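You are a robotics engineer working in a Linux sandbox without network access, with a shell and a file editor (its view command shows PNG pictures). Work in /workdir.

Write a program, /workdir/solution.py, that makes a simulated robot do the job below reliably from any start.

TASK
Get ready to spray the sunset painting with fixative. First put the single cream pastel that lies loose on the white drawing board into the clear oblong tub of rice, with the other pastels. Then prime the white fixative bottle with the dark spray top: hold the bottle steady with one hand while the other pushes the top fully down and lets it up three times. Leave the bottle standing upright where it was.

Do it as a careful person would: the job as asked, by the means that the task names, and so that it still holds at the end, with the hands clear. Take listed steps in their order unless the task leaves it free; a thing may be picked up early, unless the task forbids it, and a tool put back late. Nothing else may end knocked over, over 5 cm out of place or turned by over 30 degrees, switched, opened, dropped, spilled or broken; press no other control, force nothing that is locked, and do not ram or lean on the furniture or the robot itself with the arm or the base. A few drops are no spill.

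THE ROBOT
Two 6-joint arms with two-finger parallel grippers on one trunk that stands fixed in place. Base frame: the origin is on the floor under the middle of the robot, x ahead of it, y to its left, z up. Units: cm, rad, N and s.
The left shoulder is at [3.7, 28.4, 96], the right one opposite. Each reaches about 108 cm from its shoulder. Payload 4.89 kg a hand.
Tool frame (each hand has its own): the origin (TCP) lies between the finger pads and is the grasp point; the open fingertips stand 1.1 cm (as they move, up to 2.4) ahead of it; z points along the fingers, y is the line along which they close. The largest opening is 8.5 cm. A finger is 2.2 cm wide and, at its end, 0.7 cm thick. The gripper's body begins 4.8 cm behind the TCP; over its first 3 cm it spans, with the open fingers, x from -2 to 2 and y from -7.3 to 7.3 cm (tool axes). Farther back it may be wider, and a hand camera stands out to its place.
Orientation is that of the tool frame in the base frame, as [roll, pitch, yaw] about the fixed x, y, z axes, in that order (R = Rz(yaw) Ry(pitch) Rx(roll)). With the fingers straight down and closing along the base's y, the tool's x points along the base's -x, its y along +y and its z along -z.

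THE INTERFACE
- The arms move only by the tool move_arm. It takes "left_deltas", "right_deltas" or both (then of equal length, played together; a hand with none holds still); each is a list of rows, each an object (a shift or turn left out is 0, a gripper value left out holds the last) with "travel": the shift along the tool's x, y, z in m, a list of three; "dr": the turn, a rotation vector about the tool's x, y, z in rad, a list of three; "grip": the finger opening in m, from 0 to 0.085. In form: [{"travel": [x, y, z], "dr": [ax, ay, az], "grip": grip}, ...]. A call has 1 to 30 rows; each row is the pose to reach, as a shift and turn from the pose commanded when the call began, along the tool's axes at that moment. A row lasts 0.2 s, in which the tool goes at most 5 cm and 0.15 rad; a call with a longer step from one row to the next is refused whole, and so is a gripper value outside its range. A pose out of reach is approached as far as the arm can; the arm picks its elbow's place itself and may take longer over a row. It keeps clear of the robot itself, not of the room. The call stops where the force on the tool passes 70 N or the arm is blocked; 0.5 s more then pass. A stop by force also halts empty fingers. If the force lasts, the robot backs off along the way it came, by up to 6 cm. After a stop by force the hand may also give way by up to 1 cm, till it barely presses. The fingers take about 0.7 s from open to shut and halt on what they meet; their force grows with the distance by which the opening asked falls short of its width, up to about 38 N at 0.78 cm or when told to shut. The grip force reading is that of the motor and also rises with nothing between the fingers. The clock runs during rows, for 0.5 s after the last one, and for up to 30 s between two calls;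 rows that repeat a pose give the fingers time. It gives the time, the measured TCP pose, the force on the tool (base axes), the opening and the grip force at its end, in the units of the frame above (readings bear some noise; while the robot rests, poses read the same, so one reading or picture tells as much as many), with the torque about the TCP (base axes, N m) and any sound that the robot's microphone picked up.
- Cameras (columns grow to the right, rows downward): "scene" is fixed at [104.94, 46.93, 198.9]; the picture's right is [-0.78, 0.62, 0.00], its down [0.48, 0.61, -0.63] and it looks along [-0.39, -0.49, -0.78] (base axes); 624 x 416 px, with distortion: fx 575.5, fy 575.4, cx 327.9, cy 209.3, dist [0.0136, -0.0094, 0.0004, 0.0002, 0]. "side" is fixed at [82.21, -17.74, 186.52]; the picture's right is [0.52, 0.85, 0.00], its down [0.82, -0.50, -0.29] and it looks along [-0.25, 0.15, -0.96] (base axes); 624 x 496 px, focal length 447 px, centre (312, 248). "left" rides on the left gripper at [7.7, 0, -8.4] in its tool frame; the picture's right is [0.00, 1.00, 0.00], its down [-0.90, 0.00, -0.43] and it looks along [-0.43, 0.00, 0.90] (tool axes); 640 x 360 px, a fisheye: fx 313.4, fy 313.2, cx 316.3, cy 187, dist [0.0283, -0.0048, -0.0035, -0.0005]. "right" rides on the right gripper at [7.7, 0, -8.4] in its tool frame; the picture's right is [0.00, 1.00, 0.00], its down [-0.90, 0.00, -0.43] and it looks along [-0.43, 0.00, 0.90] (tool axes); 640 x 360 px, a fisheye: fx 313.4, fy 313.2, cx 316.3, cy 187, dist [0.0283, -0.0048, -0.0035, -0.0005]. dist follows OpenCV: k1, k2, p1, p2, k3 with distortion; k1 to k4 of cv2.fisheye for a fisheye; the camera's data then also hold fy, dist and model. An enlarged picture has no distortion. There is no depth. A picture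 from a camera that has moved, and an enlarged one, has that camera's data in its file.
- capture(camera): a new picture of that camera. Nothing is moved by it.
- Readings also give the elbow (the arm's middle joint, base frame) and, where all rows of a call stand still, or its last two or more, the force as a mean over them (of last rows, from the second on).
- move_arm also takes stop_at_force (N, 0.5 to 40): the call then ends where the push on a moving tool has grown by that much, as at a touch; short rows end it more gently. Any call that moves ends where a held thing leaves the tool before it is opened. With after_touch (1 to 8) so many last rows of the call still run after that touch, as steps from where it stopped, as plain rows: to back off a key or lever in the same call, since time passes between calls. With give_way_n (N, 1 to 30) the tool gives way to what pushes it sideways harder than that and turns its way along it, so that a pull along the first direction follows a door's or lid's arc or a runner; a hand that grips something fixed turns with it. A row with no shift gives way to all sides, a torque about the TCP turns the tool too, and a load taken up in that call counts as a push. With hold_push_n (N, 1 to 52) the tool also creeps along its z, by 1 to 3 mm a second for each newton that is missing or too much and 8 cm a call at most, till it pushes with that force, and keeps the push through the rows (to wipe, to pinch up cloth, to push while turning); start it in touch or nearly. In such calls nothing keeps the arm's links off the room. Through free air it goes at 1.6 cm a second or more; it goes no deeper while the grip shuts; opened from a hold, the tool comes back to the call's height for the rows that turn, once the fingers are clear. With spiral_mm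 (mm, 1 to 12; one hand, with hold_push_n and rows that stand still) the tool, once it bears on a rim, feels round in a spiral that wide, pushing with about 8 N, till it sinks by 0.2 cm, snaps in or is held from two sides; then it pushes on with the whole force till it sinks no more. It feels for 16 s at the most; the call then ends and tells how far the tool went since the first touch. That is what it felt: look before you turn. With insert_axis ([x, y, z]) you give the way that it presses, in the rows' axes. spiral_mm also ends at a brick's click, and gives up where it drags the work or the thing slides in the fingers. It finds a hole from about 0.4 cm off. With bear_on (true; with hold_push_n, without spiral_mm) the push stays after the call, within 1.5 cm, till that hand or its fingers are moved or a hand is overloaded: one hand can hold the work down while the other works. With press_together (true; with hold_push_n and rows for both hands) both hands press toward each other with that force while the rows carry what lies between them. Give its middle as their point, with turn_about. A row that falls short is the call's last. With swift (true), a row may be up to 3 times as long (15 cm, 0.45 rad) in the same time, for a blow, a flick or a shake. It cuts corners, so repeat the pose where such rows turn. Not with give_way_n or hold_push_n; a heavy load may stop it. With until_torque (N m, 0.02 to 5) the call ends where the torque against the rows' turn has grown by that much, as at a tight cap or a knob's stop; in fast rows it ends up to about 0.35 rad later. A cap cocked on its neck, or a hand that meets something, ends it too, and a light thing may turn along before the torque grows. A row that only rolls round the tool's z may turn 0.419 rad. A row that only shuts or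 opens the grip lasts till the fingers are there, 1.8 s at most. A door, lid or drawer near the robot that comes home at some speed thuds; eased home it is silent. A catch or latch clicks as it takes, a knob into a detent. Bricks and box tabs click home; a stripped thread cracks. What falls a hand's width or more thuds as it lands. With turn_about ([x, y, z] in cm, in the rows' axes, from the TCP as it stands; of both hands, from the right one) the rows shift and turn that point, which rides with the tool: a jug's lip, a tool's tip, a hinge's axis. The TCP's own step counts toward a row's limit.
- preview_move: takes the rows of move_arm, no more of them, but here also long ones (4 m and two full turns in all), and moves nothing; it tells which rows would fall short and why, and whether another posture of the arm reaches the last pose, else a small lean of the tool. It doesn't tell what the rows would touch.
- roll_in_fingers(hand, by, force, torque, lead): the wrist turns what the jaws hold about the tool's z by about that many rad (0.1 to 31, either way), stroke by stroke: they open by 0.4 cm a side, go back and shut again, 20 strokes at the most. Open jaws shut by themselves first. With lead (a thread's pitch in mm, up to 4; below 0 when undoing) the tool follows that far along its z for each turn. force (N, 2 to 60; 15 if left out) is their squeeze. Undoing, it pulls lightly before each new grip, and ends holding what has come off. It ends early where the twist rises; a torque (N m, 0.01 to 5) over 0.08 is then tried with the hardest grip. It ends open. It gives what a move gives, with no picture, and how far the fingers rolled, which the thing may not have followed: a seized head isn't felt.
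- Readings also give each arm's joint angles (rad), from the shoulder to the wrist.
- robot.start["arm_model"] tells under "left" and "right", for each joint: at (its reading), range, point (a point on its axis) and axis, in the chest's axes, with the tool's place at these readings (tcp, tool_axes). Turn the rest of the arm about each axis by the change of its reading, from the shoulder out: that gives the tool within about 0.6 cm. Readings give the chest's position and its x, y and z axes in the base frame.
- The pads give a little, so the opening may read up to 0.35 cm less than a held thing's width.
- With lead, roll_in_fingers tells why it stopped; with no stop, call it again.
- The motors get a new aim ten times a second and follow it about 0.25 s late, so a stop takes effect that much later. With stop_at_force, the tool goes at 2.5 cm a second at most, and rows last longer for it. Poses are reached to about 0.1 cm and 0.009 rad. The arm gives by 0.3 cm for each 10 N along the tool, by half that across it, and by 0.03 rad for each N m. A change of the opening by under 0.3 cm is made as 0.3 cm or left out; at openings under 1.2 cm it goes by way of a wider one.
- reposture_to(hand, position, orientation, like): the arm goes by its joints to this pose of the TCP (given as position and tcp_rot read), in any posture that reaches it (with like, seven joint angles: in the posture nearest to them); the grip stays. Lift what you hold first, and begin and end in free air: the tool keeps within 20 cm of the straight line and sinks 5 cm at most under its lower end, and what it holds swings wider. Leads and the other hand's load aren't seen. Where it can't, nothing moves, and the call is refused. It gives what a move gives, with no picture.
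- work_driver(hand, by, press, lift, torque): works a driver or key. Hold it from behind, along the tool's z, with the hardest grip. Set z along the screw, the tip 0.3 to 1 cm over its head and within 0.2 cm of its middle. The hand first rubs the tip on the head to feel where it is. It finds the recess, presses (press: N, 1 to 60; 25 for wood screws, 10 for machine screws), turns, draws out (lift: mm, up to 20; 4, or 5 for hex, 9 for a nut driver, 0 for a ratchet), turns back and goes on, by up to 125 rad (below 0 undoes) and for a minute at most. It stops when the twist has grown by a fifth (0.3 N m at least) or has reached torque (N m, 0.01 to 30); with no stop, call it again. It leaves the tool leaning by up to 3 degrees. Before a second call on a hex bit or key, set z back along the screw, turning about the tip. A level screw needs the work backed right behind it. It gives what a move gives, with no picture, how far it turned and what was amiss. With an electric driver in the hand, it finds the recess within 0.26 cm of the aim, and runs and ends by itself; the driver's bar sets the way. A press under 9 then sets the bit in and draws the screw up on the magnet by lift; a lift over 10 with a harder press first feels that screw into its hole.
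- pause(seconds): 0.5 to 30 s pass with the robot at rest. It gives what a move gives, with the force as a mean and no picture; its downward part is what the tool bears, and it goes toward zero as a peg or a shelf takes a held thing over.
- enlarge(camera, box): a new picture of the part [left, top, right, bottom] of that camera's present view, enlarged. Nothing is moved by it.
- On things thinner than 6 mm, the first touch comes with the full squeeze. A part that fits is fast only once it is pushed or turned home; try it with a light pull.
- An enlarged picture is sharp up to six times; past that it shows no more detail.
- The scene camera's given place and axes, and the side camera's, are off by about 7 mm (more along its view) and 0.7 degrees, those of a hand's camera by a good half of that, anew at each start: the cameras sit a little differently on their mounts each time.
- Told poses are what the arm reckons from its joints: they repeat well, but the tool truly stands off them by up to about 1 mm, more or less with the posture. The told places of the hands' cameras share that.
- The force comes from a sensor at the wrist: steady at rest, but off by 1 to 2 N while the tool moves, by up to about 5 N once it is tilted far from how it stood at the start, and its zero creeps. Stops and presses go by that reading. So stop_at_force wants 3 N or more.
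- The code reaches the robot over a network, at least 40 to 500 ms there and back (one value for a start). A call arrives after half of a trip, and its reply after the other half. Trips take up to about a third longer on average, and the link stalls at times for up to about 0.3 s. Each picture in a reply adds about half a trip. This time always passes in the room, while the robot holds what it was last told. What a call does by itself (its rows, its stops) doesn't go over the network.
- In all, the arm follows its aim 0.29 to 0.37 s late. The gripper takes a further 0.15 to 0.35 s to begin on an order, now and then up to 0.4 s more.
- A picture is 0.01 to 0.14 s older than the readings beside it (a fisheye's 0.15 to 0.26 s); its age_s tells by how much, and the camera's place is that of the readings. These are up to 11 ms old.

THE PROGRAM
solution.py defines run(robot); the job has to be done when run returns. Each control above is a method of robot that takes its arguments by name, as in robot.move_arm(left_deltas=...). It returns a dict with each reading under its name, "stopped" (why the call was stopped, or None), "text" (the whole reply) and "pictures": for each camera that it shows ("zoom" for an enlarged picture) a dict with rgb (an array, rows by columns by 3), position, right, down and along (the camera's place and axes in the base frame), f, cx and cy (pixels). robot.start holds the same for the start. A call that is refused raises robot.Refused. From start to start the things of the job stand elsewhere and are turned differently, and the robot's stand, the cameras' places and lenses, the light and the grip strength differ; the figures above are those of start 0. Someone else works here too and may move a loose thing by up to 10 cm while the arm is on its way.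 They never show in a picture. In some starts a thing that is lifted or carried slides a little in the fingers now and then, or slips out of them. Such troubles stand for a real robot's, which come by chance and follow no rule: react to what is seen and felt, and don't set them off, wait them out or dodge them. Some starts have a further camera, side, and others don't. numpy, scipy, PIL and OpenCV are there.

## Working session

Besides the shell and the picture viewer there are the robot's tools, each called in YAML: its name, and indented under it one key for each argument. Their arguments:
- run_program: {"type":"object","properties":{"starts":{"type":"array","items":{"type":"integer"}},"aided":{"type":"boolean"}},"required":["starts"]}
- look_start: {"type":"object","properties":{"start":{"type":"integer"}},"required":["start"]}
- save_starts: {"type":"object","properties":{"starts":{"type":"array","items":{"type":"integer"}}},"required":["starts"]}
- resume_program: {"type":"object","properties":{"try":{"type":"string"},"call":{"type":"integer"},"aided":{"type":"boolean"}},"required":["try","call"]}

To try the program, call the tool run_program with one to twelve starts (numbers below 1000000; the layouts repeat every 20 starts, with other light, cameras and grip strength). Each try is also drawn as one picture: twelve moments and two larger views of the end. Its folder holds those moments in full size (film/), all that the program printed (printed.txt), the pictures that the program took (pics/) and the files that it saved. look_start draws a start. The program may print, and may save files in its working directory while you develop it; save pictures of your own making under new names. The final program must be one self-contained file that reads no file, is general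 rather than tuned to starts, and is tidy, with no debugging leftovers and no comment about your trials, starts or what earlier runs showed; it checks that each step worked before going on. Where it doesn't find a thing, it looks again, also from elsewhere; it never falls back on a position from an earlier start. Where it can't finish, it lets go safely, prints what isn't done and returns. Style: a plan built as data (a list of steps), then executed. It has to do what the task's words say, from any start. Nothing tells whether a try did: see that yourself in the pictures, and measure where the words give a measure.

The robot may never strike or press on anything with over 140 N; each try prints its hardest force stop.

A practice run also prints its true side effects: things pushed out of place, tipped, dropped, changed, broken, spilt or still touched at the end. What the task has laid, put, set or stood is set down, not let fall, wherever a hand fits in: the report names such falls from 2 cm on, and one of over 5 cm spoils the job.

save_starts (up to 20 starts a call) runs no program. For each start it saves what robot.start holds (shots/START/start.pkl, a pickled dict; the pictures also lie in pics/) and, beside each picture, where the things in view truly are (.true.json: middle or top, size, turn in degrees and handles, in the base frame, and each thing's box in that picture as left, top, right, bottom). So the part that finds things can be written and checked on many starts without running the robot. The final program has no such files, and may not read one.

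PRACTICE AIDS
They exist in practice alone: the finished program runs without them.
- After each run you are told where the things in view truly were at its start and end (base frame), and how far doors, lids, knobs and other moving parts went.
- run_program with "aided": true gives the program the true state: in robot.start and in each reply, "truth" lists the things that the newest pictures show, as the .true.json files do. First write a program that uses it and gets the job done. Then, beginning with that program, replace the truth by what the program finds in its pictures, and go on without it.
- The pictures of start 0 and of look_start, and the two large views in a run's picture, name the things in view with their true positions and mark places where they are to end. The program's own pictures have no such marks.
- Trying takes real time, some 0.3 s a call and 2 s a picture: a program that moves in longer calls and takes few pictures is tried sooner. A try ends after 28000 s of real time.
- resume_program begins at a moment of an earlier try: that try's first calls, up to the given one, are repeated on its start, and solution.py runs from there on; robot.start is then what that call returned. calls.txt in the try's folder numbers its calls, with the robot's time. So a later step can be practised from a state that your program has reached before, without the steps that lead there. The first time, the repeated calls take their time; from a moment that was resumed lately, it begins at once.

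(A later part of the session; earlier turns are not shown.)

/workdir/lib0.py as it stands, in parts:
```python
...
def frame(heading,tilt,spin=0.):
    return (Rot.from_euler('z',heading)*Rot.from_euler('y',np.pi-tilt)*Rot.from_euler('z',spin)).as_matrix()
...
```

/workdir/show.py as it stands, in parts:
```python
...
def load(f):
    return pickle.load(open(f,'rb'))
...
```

View /workdir/v/a.png

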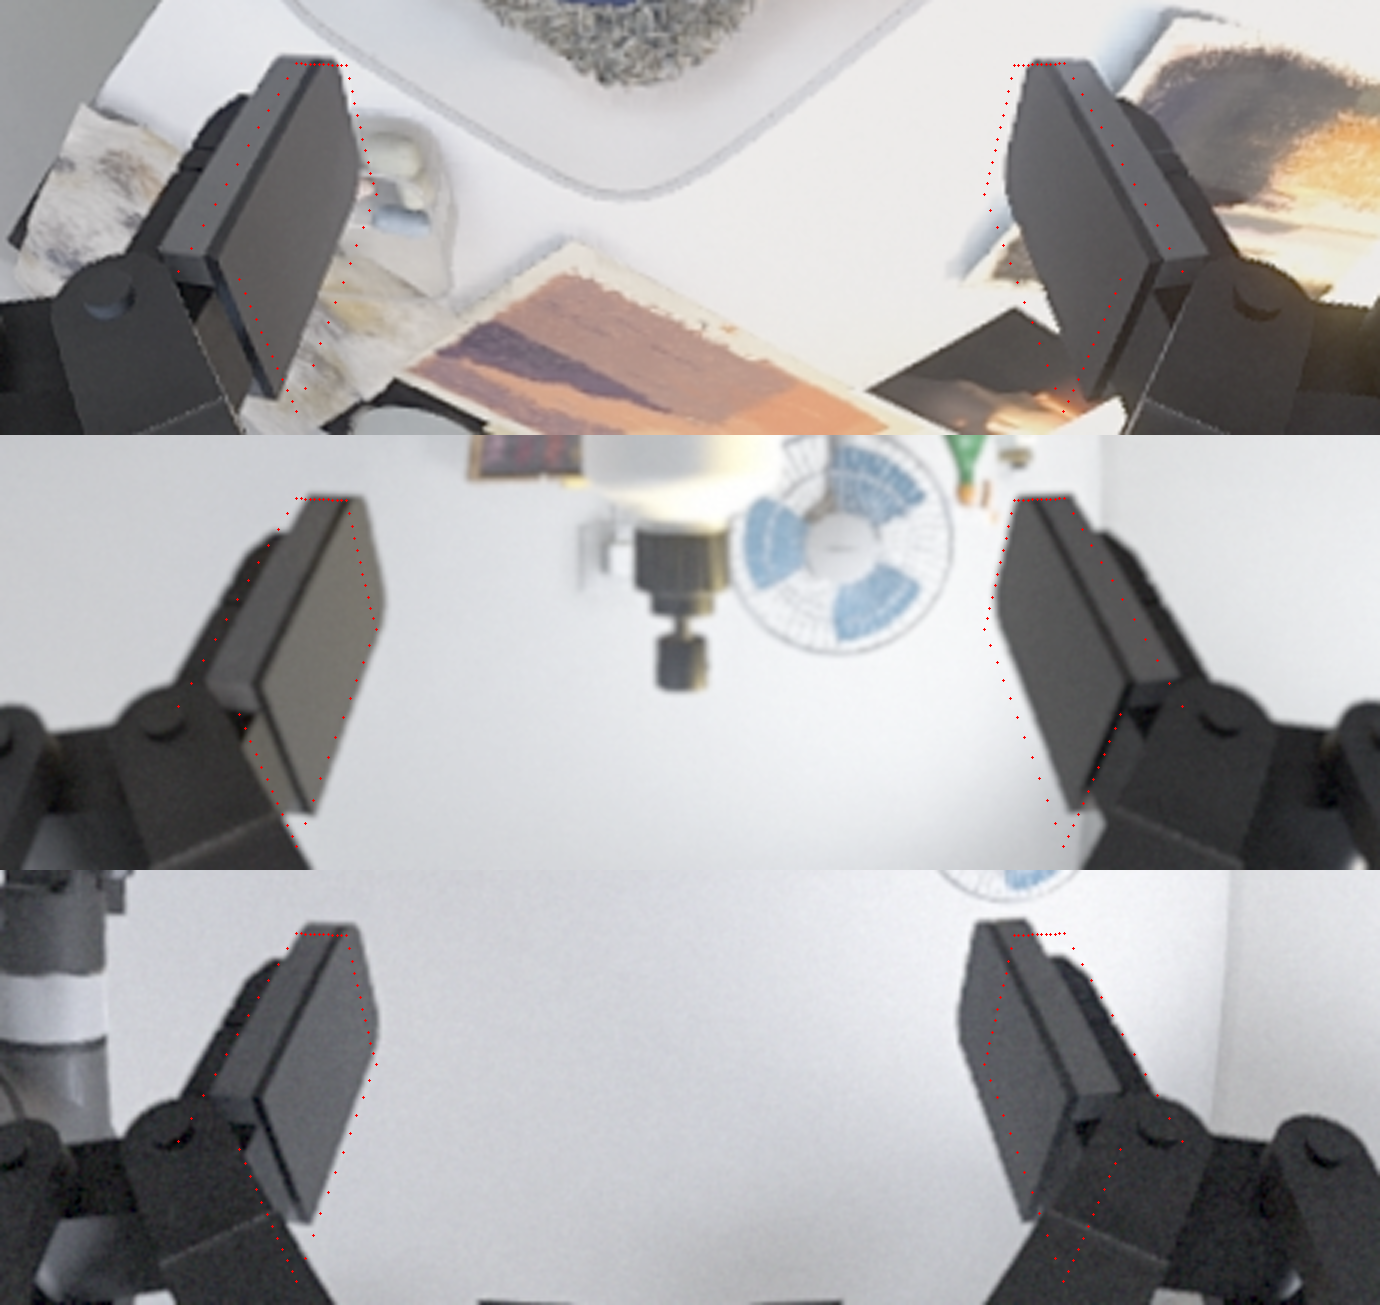

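```bash
mkdir -p /workdir/src; cd /workdir; cat > src/a_base.py <<'E'
"""Lay the loose cream pastel in the rice tub, then prime the fixative bottle.

The right hand moves the pastel and works the spray top.  The left hand holds
the bottle; where the right one cannot reach it, the left one stands it nearer
for the priming and then puts it back.  Units are cm, rad and N, base frame.
"""
from collections import namedtuple
from itertools import product

import cv2
import numpy as np
from scipy import ndimage
from scipy.spatial.transform import Rotation

UP = np.array([0.0, 0.0, 1.0])

# Heights of the work surfaces; each is confirmed by touch before it is relied on.
TABLE_Z, BOARD_Z, RICE_Z = 80.0, 80.2, 80.85

# Sizes of the things.
PASTEL_LENGTH, PASTEL_WIDTH, PASTEL_HEIGHT = 3.1, 1.2, 1.1
RIM_HALF, RIM_CORNER, RIM_Z = np.array([10.55, 7.3]), 3.0, 85.45
RICE_HALF, RICE_CORNER = np.array([8.9, 5.7]), 2.0
BOTTLE_RADIUS, BOTTLE_HEIGHT = 2.8, 20.3
PUMP_TRAVEL = 0.6

WIDE_OPEN = 8.5


# ---------------------------------------------------------------- geometry

def direction(angle):
    """Level unit vector with the given heading."""
    return np.array([np.cos(angle), np.sin(angle), 0.0])


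def heading_of(vector):
    return float(np.arctan2(vector[1], vector[0]))


def wrap(angle, period=2 * np.pi):
    return (angle + period / 2) % period - period / 2


def at_height(xy, z):
    """The points xy (one or many), put at height z."""
    xy = np.asarray(xy, float)[..., :2]
    return np.concatenate([xy, np.full(xy.shape[:-1] + (1,), float(z))], -1)


def level_distance(a, b):
    return np.linalg.norm(np.asarray(a)[..., :2] - np.asarray(b)[..., :2], axis=-1)


def tool_axes(heading, lean=0.0):
    """Fingers down, then leant toward the heading; they close level, across it."""
    return Rotation.from_euler("ZY", [heading, np.pi - lean]).as_matrix()


def tip_ahead(opening):
    """How far the fingertips stand ahead of the TCP at this opening."""
    return float(np.interp(opening, [0, 1.2, 2.8, 5.6, WIDE_OPEN], [2.4, 2.35, 2.23, 1.85, 1.1]))


def outside_oblong(xy, centre, yaw, half, corner):
    """Distance of points from a rounded rectangle; negative inside."""
    offset = np.asarray(xy)[..., :2] - centre[:2]
    local = np.stack([offset @ direction(yaw)[:2], offset @ direction(yaw + np.pi / 2)[:2]], -1)
    q = np.abs(local) - (half - corner)
    return np.linalg.norm(np.maximum(q, 0), axis=-1) + np.minimum(q.max(-1), 0) - corner


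def grid(centre, half, step):
    """Square grid of level points round a centre; rows run along x, columns along y."""
    ticks = np.arange(-round(half / step), round(half / step) + 1) * step
    return np.stack(np.meshgrid(centre[0] + ticks, centre[1] + ticks, indexing="ij"), -1)


# ---------------------------------------------------------------- pictures

def blur(image, sigma):
    return cv2.GaussianBlur(np.asarray(image, np.float32), (0, 0), sigma)


def lookup(image, u, v):
    """Bilinear samples of an image at pixel places of any shape."""
    count, width = u.size, 1024
    maps = [np.resize(np.asarray(m, np.float32), (-(-count // width), width)) for m in (u, v)]
    values = cv2.remap(image, *maps, cv2.INTER_LINEAR, borderMode=cv2.BORDER_REPLICATE)
    return values.reshape((-1,) + image.shape[2:])[:count].reshape(u.shape + image.shape[2:])


class View:
    """A picture with its camera; shift corrects the camera's told place, in its own axes."""

    def __init__(self, picture, shift=(0.0, 0.0, 0.0), blockers=()):
        self.picture = picture
        self.rgb = np.asarray(picture["rgb"], np.float32)
        self.axes = np.array([picture[k] for k in ("right", "down", "along")], float)
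        self.position = np.array(picture["position"], float) + np.asarray(shift) @ self.axes
        self.clear = np.zeros(self.rgb.shape[:2], np.uint8)
        self.clear[2:-2, 2:-2] = 1
        for corners in blockers:
            u, v = self.project(corners)
            outline = np.stack([u, v], -1)[u > -1e4].astype(np.int32)
            if len(outline) > 2:
                cv2.fillConvexPoly(self.clear, cv2.convexHull(outline), 0)

    def project(self, points):
        """Pixel columns and rows of points; far off the picture for those behind it."""
        x, y, z = np.moveaxis((np.asarray(points) - self.position) @ self.axes.T, -1, 0)
        picture, k = self.picture, self.picture.get("dist")
        if picture.get("model") == "fisheye":
            radius = np.hypot(x, y) + 1e-9
            angle = np.arctan2(radius, z)
            ahead = angle < 1.4
            scale = angle * np.polyval([k[3], k[2], k[1], k[0], 1], angle ** 2) / radius
            u, v = x * scale, y * scale
        else:
            ahead = z > 0.2 * np.hypot(x, y)
            u, v = x / np.where(ahead, z, 1), y / np.where(ahead, z, 1)
            if k is not None:
                r2 = u * u + v * v
                ahead = ahead & (r2 < 2)
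                scale = np.polyval([k[4], k[1], k[0], 1], r2)
                u, v = (u * scale + 2 * k[2] * u * v + k[3] * (r2 + 2 * u * u),
                        v * scale + 2 * k[3] * u * v + k[2] * (r2 + 2 * v * v))
        return (np.where(ahead, picture["f"] * u + picture["cx"], -1e4),
                np.where(ahead, picture.get("fy", picture["f"]) * v + picture["cy"], -1e4))

    def pixels_per_cm(self, point):
        return self.picture["f"] / np.linalg.norm(point - self.position)

    def sample(self, points, image=None):
        """Colours (or values of another image of this size) at points, and which are in sight."""
        u, v = self.project(points)
        return lookup(self.rgb if image is None else image, u, v), lookup(self.clear, u, v) > 0

    def smoothed(self, point, size):
        """The picture blurred by so many cm, as seen at a point."""
        return blur(self.rgb, max(0.4, size * self.pixels_per_cm(point)))


def brightness(rgb):
    return np.log(rgb.mean(-1) + 6.0)


def camera_shift(view, backdrop, tcp, axes):
    """Error of a hand camera's told place, from where its wide open fingertips show.

    The backdrop is the brightest that each pixel has been, so the fingers stand out in it.
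    """
    pad, tip, gap = WIDE_OPEN / 2, tip_ahead(WIDE_OPEN), 0.06
    edges = [((1.1, pad + 0.1, tip), (1.1, pad + 0.6, tip), (1, 0, 1)),
             ((1.0, pad, tip), (-1.0, pad, tip), (0, -1, 1)),
             ((-1.1, pad, tip - 0.1), (-1.1, pad, tip - 1.0), (-1, -1, 0))]
    line = np.concatenate([np.linspace(a, b, 7) * (1, s, 1) for a, b, _ in edges for s in (1, -1)])
    out = np.concatenate([np.tile(n, (7, 1)) * (1, s, 1) for _, _, n in edges for s in (1, -1)])
    inner, outer = (tcp + (line + s * gap * out) @ axes.T for s in (-1, 1))
    image = blur(np.log(backdrop + 6.0), 0.7)
    best = np.zeros(3)
    for ticks in (np.linspace(-1.2, 1.2, 21), np.linspace(-0.12, 0.12, 9)):
        shifts = best + np.array(list(product(ticks, repeat=3)))
        moved = (shifts @ view.axes)[:, None]
        contrast = view.sample(outer - moved, image)[0] - view.sample(inner - moved, image)[0]
        best = shifts[np.argmax(np.tanh(contrast / 0.5).mean(1))]
    return best

E
cat > src/c_bottle.py <<'E'

# ---------------------------------------------------------------- finding the bottle

# Radius and heights of the outline: the white body, the dark collar and the dark head.
BOTTLE_OUTLINE = [(BOTTLE_RADIUS, np.linspace(0.7, 13.5, 12)), (1.35, [15.8, 16.4, 17.0]),
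                  (0.75, [19.0, 19.5, 20.0])]
# Level edges that face the camera: radius, height, and +1 where the lighter side is above.
BOTTLE_RINGS = [(BOTTLE_RADIUS, 0.1, 1), (BOTTLE_RADIUS, 1.7, -1), (BOTTLE_RADIUS, 2.35, 1),
                (BOTTLE_RADIUS, 9.9, -1), (BOTTLE_RADIUS, 12.05, 1), (1.35, 15.4, -1)]


def bottle_match(view, image, places, gap):
    """How well an upright bottle at each place explains the edges of a view.

    Gives the summed match of the edges in sight and their number; the two
    sides of an edge are sampled a gap (cm) away from it.
    """
    foot = at_height(places, TABLE_Z)[:, None]
    toward = at_height(view.position - foot, 0)
    distance = np.maximum(np.linalg.norm(toward, axis=-1, keepdims=True), BOTTLE_RADIUS + 0.1)
    toward /= distance
    across = np.cross(UP, toward)

    def contrast(first, second):
        (a, seen_a), (b, seen_b) = view.sample(first, image), view.sample(second, image)
        return np.tanh((a - b) / 0.35), seen_a & seen_b

    parts = []
    for (radius, heights), side in product(BOTTLE_OUTLINE, (1, -1)):
        sine = radius / distance
        normal = toward * sine + side * across * np.sqrt(1 - sine ** 2)
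        edge = foot + radius * normal + np.outer(heights, UP)
        value, seen = contrast(edge - gap * normal, edge + gap * normal)
        parts.append((np.abs(value) if radius == BOTTLE_RADIUS else -value, seen))
    turns = np.linspace(-0.95, 0.95, 7)[:, None]
    for radius, height, sign in BOTTLE_RINGS:
        edge = foot + radius * (toward * np.cos(turns) + across * np.sin(turns)) + height * UP
        value, seen = contrast(edge + gap * UP, edge - gap * UP)
        parts.append((sign * value, seen))
    values, seen = (np.concatenate(p, 1) for p in zip(*parts))
    return (values * seen).sum(1), seen.sum(1)


def find_bottle(views, centre, half):
    """Place of the upright bottle within a square round a centre, and how well it matches."""
    best, step = np.asarray(centre, float)[:2], 0.8 if half > 16 else 0.4
    while True:
        places = grid(best, half, step).reshape(-1, 2)
        middle, total, count = at_height(best, TABLE_Z + BOTTLE_HEIGHT / 2), 0, 0
        for view in views:
            gap = max(0.6 * step, 1.2 / view.pixels_per_cm(middle), 0.08)
            image = brightness(view.smoothed(middle, 0.5 * gap))
            match, seen = bottle_match(view, image, places, gap)
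            total, count = total + match, count + seen
        score = total / np.maximum(count + 10, 40)
        best = places[np.argmax(score)]
        if step < 0.06:
            return best, float(score.max())
        half, step = 2.5 * step, step / 2.8
E
cat > t_bot.py <<'E'
import pickle,json,glob,time,sys
exec(open('src/a_base.py').read()+open('src/c_bottle.py').read())
def truth(s):
    T={}
    for f in glob.glob(f'shots/{s}/pics/*.true.json'):
        for t in json.load(open(f))['things']: T[t['name']]=t
    return T
for s in map(int,sys.argv[1:]):
    d=pickle.load(open(f'shots/{s}/start.pkl','rb')); B=np.array(truth(s)['fixative bottle']['centre'][:2])
    sh={}
    for h in('left','right'):
        v=View(d['pictures'][h]); sh[h]=camera_shift(v,v.rgb.mean(-1),np.array(d[h+'_position']),Rotation.from_euler('xyz',d[h+'_tcp_rot']).as_matrix())
    t=time.time(); out=[]
    for cams in (['scene','left','right','side'],['scene','left','right'],['left'],['scene']):
        b,sc=find_bottle([View(d['pictures'][c]) for c in cams if c in d['pictures']],(75,15),48); out.append(f'{np.round(b-B,1)} {sc:.2f}')
    print(s,np.round(sh['left'],2),np.round(sh['right'],2),' | '.join(out),round(time.time()-t,1))
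E
python3 t_bot.py $(seq 0 19)
```

```text
0 [ 0.06 -0.36 -0.15] [ 0.18 -0.24  0.12] [-0.4 -0.5] 0.52 | [-0.3 -0.6] 0.49 | [ 0.1 -0.1] 0.60 | [-0.3 -0.6] 0.63 2.2
1 [ 0.33  0.03 -0.78] [-0.21  0.06 -0.15] [0.1 0.5] 0.53 | [0.1 0.5] 0.48 | [-0.8 -0.4] 0.62 | [ 0.  -0.5] 0.64 2.2
2 [0.12 0.18 0.06] [-0.39  0.63  0.9 ] [-0.3 -0.2] 0.47 | [-0.4 -0.3] 0.48 | [-0.2 -0.3] 0.69 | [-0.6 -0.6] 0.73 2.0
3 [ 0.6  -0.27 -0.3 ] [-0.21 -0.3  -0.06] [0.3 0.8] 0.38 | [ 0.3 -0.6] 0.35 | [ 0.2 -0.7] 0.71 | [ 0.2 -1.6] 0.64 2.1
4 [-0.24  0.48  0.57] [ 0.12 -0.3  -0.54] [-0.7  0.1] 0.35 | [-0.7  0.1] 0.47 | [-0.9  0.4] 0.77 | [1.3 0.8] 0.63 2.0
5 [-0.12 -0.33 -0.15] [ 0.15  0.3  -0.9 ] [-0.3  0.3] 0.37 | [-0.9 -1. ] 0.36 | [-0.1  0.1] 0.60 | [ 0.5 -0.6] 0.64 2.0
6 [ 0.42 -0.42  0.24] [0.72 0.21 0.24] [-0.4  0.6] 0.33 | [ 0.2 -0.5] 0.34 | [ 0.3 -0.6] 0.57 | [-0.6  0.5] 0.54 2.0
7 [0.   0.18 0.54] [ 0.66 -0.27 -0.84] [ 0.1 -1.5] 0.37 | [ 0.1 -1.6] 0.40 | [-0.1  0.2] 0.68 | [ 0.1 -1.5] 0.61 2.0
8 [-0.12 -0.42 -0.18] [-0.18 -0.18  0.33] [-0.1  0.7] 0.43 | [-0.1  0.4] 0.39 | [0.1 0.3] 0.65 | [-0.6  0. ] 0.71 2.0
9 [ 0.3  -0.09  0.09] [ 0.09 -0.3   0.84] [-0.1 -0.1] 0.46 | [-0.1 -0.1] 0.48 | [-0.4 -0. ] 0.76 | [0.3 0.8] 0.67 2.1
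10 [ 0.06 -0.9  -0.6 ] [-0.81  0.39  0.54] [ 0.4 -0.9] 0.33 | [ 0.7 -0.5] 0.34 | [ 0.7 -1.1] 0.68 | [ 0.7 -0.3] 0.63 2.1
11 [ 0.24 -0.24  0.54] [ 0.3  -0.54  1.32] [49.6 -0.8] 0.38 | [ 0.3 -0.5] 0.31 | [ 0.3 -0.5] 0.64 | [-0.8  0.6] 0.60 2.3
12 [ 0.15 -0.36 -0.33] [-0.39 -0.18 -1.32] [ 0.  -0.5] 0.46 | [-0.  -0.5] 0.45 | [ 0.2 -0.3] 0.78 | [2.3 0.5] 0.60 2.3
13 [ 0.24 -0.3   0.72] [-0.15 -0.48  1.08] [ 0.1 -0.1] 0.34 | [-0.   0.9] 0.32 | [ 0.2 -0.2] 0.67 | [-0.   0.9] 0.68 2.3
14 [ 0.21 -0.21 -0.99] [ 0.39 -0.06  0.06] [-1.  -0.3] 0.35 | [-0.5 -0.3] 0.38 | [-0.8  0. ] 0.65 | [-0.5 -0.6] 0.57 2.3
15 [-0.51  0.21  1.26] [ 0.15 -0.3   0.48] [0.1 0.3] 0.47 | [0.6 0.5] 0.53 | [0.  1.1] 0.62 | [-0.9  0.2] 0.68 2.3
16 [-0.24 -0.15 -0.6 ] [ 0.66 -0.12  0.96] [-0.2  0.1] 0.40 | [-0.   0.4] 0.40 | [-0.7  0.3] 0.67 | [-0.2 -1.3] 0.79 2.1
17 [-0.45 -0.81 -0.81] [-0.09 -0.3   0.39] [0.8 0. ] 0.41 | [-0.1 -0. ] 0.43 | [0.9 0.3] 0.62 | [-1.   0.1] 0.63 2.0
18 [ 0.36 -0.03  0.66] [ 0.39  0.12 -0.39] [-0.3  0.1] 0.49 | [-0.3  0.4] 0.45 | [-0.4 -0. ] 0.69 | [ 0.6 -0.2] 0.68 1.9
19 [ 0.57 -0.36  0.3 ] [ 0.36 -0.06  0.  ] [-0.1 -0.9] 0.50 | [ 0.  -0.8] 0.59 | [ 0.1 -0.9] 0.68 | [-0.  -0.7] 0.65 1.9
```

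```bash
cd /workdir; cat > src/d_hand.py <<'E'

# ---------------------------------------------------------------- the hands

class Failure(Exception):
    """The job cannot go on."""


class Again(Exception):
    """A step did not work out; the plan goes on from the named step."""

    def __init__(self, step, why):
        super().__init__(why)
        self.step = step


def box_corners(x, y, z):
    return np.array(list(product(x, y, z)), float)


def finger_parts(opening):
    """Corners, in the tool frame, of convex parts that make up the two fingers."""
    pad, tip = opening / 2, tip_ahead(opening)
    parts = [
        np.r_[box_corners((-1.1, 1.1), (pad, pad + 0.8), [tip]),
              box_corners((-1.1, 1.1), (pad, pad + 1.5), (tip - 1.2, tip - 3.8))],
        np.r_[box_corners((-2.0, 2.0), (pad, pad + 1.9), [tip - 3.8]),
              box_corners((-2.0, 2.0), (pad, pad + 3.2), (tip - 4.7, tip - 6.0))],
        np.r_[box_corners((-2.0, 2.0), (pad, pad + 3.2), [tip - 6.0]),
              box_corners((-2.0, 2.0), (0.0, max(pad + 3.2, 6.0)), [-8.0])],
    ]
    return [part * (1, side, 1) for part in parts for side in (1, -1)]


class Hand:
    """One arm with its gripper and camera.  Both hands share the newest readings."""

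    WRIST_TO_TCP, WRIST_LINK, PLANE_OFFSET, LONGEST_STRETCH = 24.2, 10.0, 13.4, 80.3

    def __init__(self, robot, name, readings):
        self.robot, self.name, self.readings = robot, name, readings
        self.base = np.add(robot.start["arm_model"][name]["point"][0], robot.start["chest position"])
        self.offset = -np.sign(self.base[1]) * self.PLANE_OFFSET
        self.rest = self.position, self.axes
        self.lens = robot.start["pictures"][name]
        self.mount = {k: self.lens[k] @ self.axes for k in ("right", "down", "along")}
        self.mount["position"] = (self.lens["position"] - self.position) @ self.axes
        self.shift, self.backdrop, self.calibrations = np.zeros(3), 0.0, 0
        self.calibrate(self.lens)

    @property
    def position(self):
        return np.array(self.readings[self.name + "_position"], float)

    @property
    def axes(self):
        return Rotation.from_euler("xyz", self.readings[self.name + "_tcp_rot"]).as_matrix()

    @property
    def opening(self):
        return float(self.readings[self.name + "_grip_width"])

    @property
    def force(self):
        return np.array(self.readings[self.name + "_contact_force"], float)

    @property
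    def tip(self):
        return self.position + self.axes[:, 2] * tip_ahead(self.opening)

    # -- reach

    def heading_to(self, point):
        """Heading of the plane in which the arm bends when it reaches for a point."""
        distance = max(level_distance(point, self.base), 2 * self.PLANE_OFFSET)
        return heading_of(np.asarray(point)[:2] - self.base[:2]) - np.arcsin(self.offset / distance)

    def reaches(self, position, axes):
        wrist = position - self.WRIST_TO_TCP * axes[:, 2]
        sideways = direction(self.heading_to(wrist) + np.pi / 2)
        link = np.cross(axes[:, 2], sideways)
        wrist = wrist - self.WRIST_LINK * link / np.linalg.norm(link) - self.offset * sideways
        return np.linalg.norm(wrist - self.base) < self.LONGEST_STRETCH

    # -- moving

    def step_by(self, travel, turn=(0.0, 0.0, 0.0), speed=15.0, grip=None, dwell=0, **options):
        """One straight move, given in the base frame; tells why it stopped early, if it did."""
        travel, turn = np.asarray(travel) @ self.axes, np.asarray(turn) @ self.axes
        count = np.ceil(max(np.linalg.norm(travel) / (0.2 * speed), np.linalg.norm(turn) / 0.12, 1))
        count = int(min(count, 30 - dwell))
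        shares = list(np.arange(1, count + 1) / count) + [1.0] * dwell
        rows = [{"travel": (travel * s / 100).tolist(), "dr": (turn * s).tolist()} for s in shares]
        if grip is not None:
            rows = [dict(row, grip=float(np.clip(grip, 0, WIDE_OPEN)) / 100) for row in rows]
        reply = self.robot.move_arm(**{self.name + "_deltas": rows}, **options)
        self.readings.update(reply)
        return reply["stopped"]

    def move(self, position, axes=None, holding=None, **options):
        """Go straight to a pose through free air.

        Returns False where the thing of the width given as holding has left the fingers.
        """
        axes = self.axes if axes is None else axes
        for attempt in range(4):
            travel = position - self.position
            turn = Rotation.from_matrix(axes @ self.axes.T).as_rotvec()
            if attempt and np.linalg.norm(travel) < 0.35 and np.linalg.norm(turn) < 0.03:
                return True
            stopped = self.step_by(travel, turn, **options)
            if holding is not None and not self.holds(holding):
                return False
            if stopped and "force" in stopped:
                raise Failure(f"the {self.name} hand ran into something")
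        if np.linalg.norm(position - self.position) > 1.5:
            raise Failure(f"the {self.name} hand cannot get to {np.round(position)}")
        return True

    def feel_down(self, depth, force=3.5):
        """Go slowly down by up to depth; tells whether something was touched."""
        stopped = self.step_by(-depth * UP, speed=1.2, stop_at_force=force)
        return bool(stopped) and "force" in stopped

    def grip(self, opening):
        self.step_by(np.zeros(3), grip=opening, dwell=1)

    def holds(self, width):
        return abs(self.opening - width) < 0.3

    # -- looking

    def calibrate(self, picture):
        if self.opening > WIDE_OPEN - 0.1 and self.calibrations < 4:
            self.backdrop = np.maximum(self.backdrop, np.mean(picture["rgb"], -1))
            self.shift = camera_shift(View(picture), self.backdrop, self.position, self.axes)
            self.calibrations += 1

    def view_of(self, picture):
        """The picture as a view in which the hand's own fingers, and what they hold, are blanked."""
        tip = tip_ahead(self.opening)
        parts = finger_parts(self.opening)
        if self.opening < 1.6:
            parts.append(box_corners((-2.4, 2.4), (-0.8, 0.8), (tip, tip - 2)))
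        return View(picture, self.shift, [self.position + part @ self.axes.T for part in parts])

    def look(self):
        picture = self.robot.capture(camera=self.name)["pictures"][self.name]
        self.calibrate(picture)
        return self.view_of(picture)

    def look_closely(self, centre, radius):
        """Enlarged view of the board round a centre; None where the camera does not see it."""
        camera = dict(self.lens, **{k: self.axes @ v for k, v in self.mount.items()})
        camera["position"] = camera["position"] + self.position
        picture = enlarged(self.robot, self.name, View(camera, self.shift), centre, radius)
        return picture and self.view_of(picture)


def enlarged(robot, camera, view, centre, radius):
    """Enlarged picture of the part of a view that shows the board round a centre."""
    ring = [at_height(centre, BOARD_Z) + radius * direction(a) for a in np.arange(16) * np.pi / 8]
    u, v = view.project(np.array(ring))
    rows, columns = view.clear.shape
    left, right = np.clip([u.min(), u.max()], 0, columns).astype(int).tolist()
    top, bottom = np.clip([v.min(), v.max()], 0, rows).astype(int).tolist()
    if min(right - left, bottom - top) < 20:
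        return None
    return robot.enlarge(camera=camera, box=[left, top, right, bottom])["pictures"]["zoom"]
E
cat > src/collect.py <<'E'

import pickle
class Spy:
    def __init__(s,r):
        s._r=r; s.start=r.start; s.Refused=r.Refused; s.truth={t['name']:t for t in r.start.get('truth',[])}
    def __getattr__(s,n):
        f=getattr(s._r,n)
        def g(**k):
            o=f(**k)
            for t in o.get('truth',[]) or []: s.truth[t['name']]=t
            if n=='move_arm':
                h='left' if 'left_deltas' in k else 'right'
                extra=[f'{a}:{o[a]}' for a in o if not a.startswith(('left_','right_','chest','left j','right j','stopped')) and a not in('t','text','pictures','truth')]
                print('   ',o['t'],h[0],o[h+'_position'],o[h+'_contact_force'],o[h+'_grip_width'],o[h+'_grip_force'],(o['stopped'] or '')[:150],*extra)
            return o
        return g
def run(robot):
    robot=Spy(robot); rd=dict(robot.start); L,R=Hand(robot,'left',rd),Hand(robot,'right',rd)
    rng=np.random.default_rng(int(abs(L.lens['position'][0]*1000)))
    def keep(name,v,h):
        if v is None: print('no view',name); return
        pickle.dump(dict(pic=v.picture,truth=dict(robot.truth),shift=h.shift,tcp=h.position,axes=h.axes,opening=h.opening,clear=v.clear),open(name+'.pkl','wb'))
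    T=lambda n:np.array(robot.truth[n]['centre'])
    pickle.dump(robot.start,open('start.pkl','wb'))
    U=T('rice tub'); P=T('cream pastel'); C=np.array([80,-13,80.])+rng.normal(0,2,3)*[1,1,0]
    hd=R.heading_to(C); R.move(at_height(C-direction(hd)*7,114),tool_axes(hd))
    keep('survey',R.look(),R); keep('survey_wide',R.look_closely(C,24),R)
    keep('survey_tub',R.look_closely(T('rice tub'),14),R)
    P=T('cream pastel'); keep('survey_pastel',R.look_closely(P+rng.uniform(-8,8,3),15),R)
    P=T('cream pastel'); yaw=hd+wrap(np.radians(robot.truth['cream pastel']['yaw'])-hd,np.pi); A=tool_axes(yaw)
    R.move(at_height(P,90.5),A,grip=2.6); keep('hover',R.look_closely(P,6),R)
    print('moved',T('cream pastel')-P); P=T('cream pastel'); yaw=hd+wrap(np.radians(robot.truth['cream pastel']['yaw'])-hd,np.pi); A=tool_axes(yaw)
    R.move(at_height(P,90.5),A)
    R.move(at_height(P,84.2),A,speed=8); keep('near',R.look_closely(P,4),R); print('moved',T('cream pastel')-P)
    print('touch',R.feel_down(2.5)); R.step_by(UP*.28); R.grip(.5); w=R.opening
    ok=R.move(R.position+UP*6.6,holding=w,speed=8)
    def spot():
        a=np.radians(robot.truth['rice tub']['yaw']); return T('rice tub')+direction(a)*-5.0+direction(a+np.pi/2)*2.4
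    S=spot()
    ok=ok and R.move(at_height(S,R.position[2]),holding=w,speed=10)
    keep('over',R.look_closely(T('rice tub'),12),R); print('ok',ok,'tub moved',T('rice tub')-U)
    if ok:
        S=spot(); ok=R.move(at_height(S,R.position[2]),holding=w,speed=10) and R.move(at_height(S,84.4),holding=w,speed=6)
    if ok:
        print('touch',R.feel_down(2.)); R.grip(w+.7); R.move(at_height(S,90),speed=8)
    hd=R.heading_to(U); R.move(at_height(T('rice tub')-direction(hd)*1,98),tool_axes(hd,.15),grip=8.5)
    keep('after',R.look_closely(T('rice tub'),13),R); print('ok',ok,T('cream pastel'))
    R.move(*R.rest,grip=0)
    B=T('fixative bottle'); hd=L.heading_to(B); u=direction(hd)
    M=(B+[72,12,0])/2; L.move(at_height(M-u*11,119),tool_axes(hd)); keep('strip',L.look(),L)
    A=tool_axes(hd,np.radians(60))
    for name,back,z in(('b0',17,95),('b1',8,89),('b2',.3,89)):
        print('bottle moved',T('fixative bottle')-B); B=T('fixative bottle')
        if name=='b0': L.move(at_height(B-u*back,108),A)
        L.move(at_height(B-u*back,z),A,speed=10); keep(name,L.look(),L)
    print('bottle moved',T('fixative bottle')-B)
    L.grip(4.6); G=L.position; w=L.opening; D=np.zeros(3)
    while level_distance(B+D,R.base)>92: D=D+np.array([72,12,0])/30-B*[1,1,0]/30
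    if D.any():
        print(L.move(G+UP*1.5,holding=w,speed=4),L.move(G+D+UP*1.5,holding=w,speed=8),L.feel_down(2.3))
    keep('b3',L.look(),L); print(robot.truth['fixative bottle'])
    C=at_height(T('fixative bottle'),100.3); A2=tool_axes(R.heading_to(C),np.radians(18))
    R.move(C+UP*3-A2[:,2]*6.4,A2); keep('top',R.look(),R)
    R.move(C+UP*1.2-A2[:,2]*2.4,A2,speed=6); print('touch',R.feel_down(2.),R.tip)
    z0=R.position[2]; n=0
    for n in range(1,9):
        z=R.position[2]; R.step_by(-UP*.4,speed=2,dwell=1)
        if z0-R.position[2]>.4 and z-R.position[2]<.06: break
    R.step_by(UP*(.4*n+1.2),speed=5); R.move(C+UP*5-A2[:,2]*6.4,A2); R.move(*R.rest)
    if D.any():
        print(L.move(G+D+UP*1.5,holding=w,speed=4),L.move(G+UP*1.5,holding=w,speed=8),L.feel_down(2.3))
    L.grip(8.5); L.move(L.position-u*9,speed=8); L.move(L.position-u*8+UP*6); keep('b4',L.look(),L)
E
cat src/a_base.py src/c_bottle.py src/d_hand.py src/collect.py > solution.py
```

```text
(no output)
```

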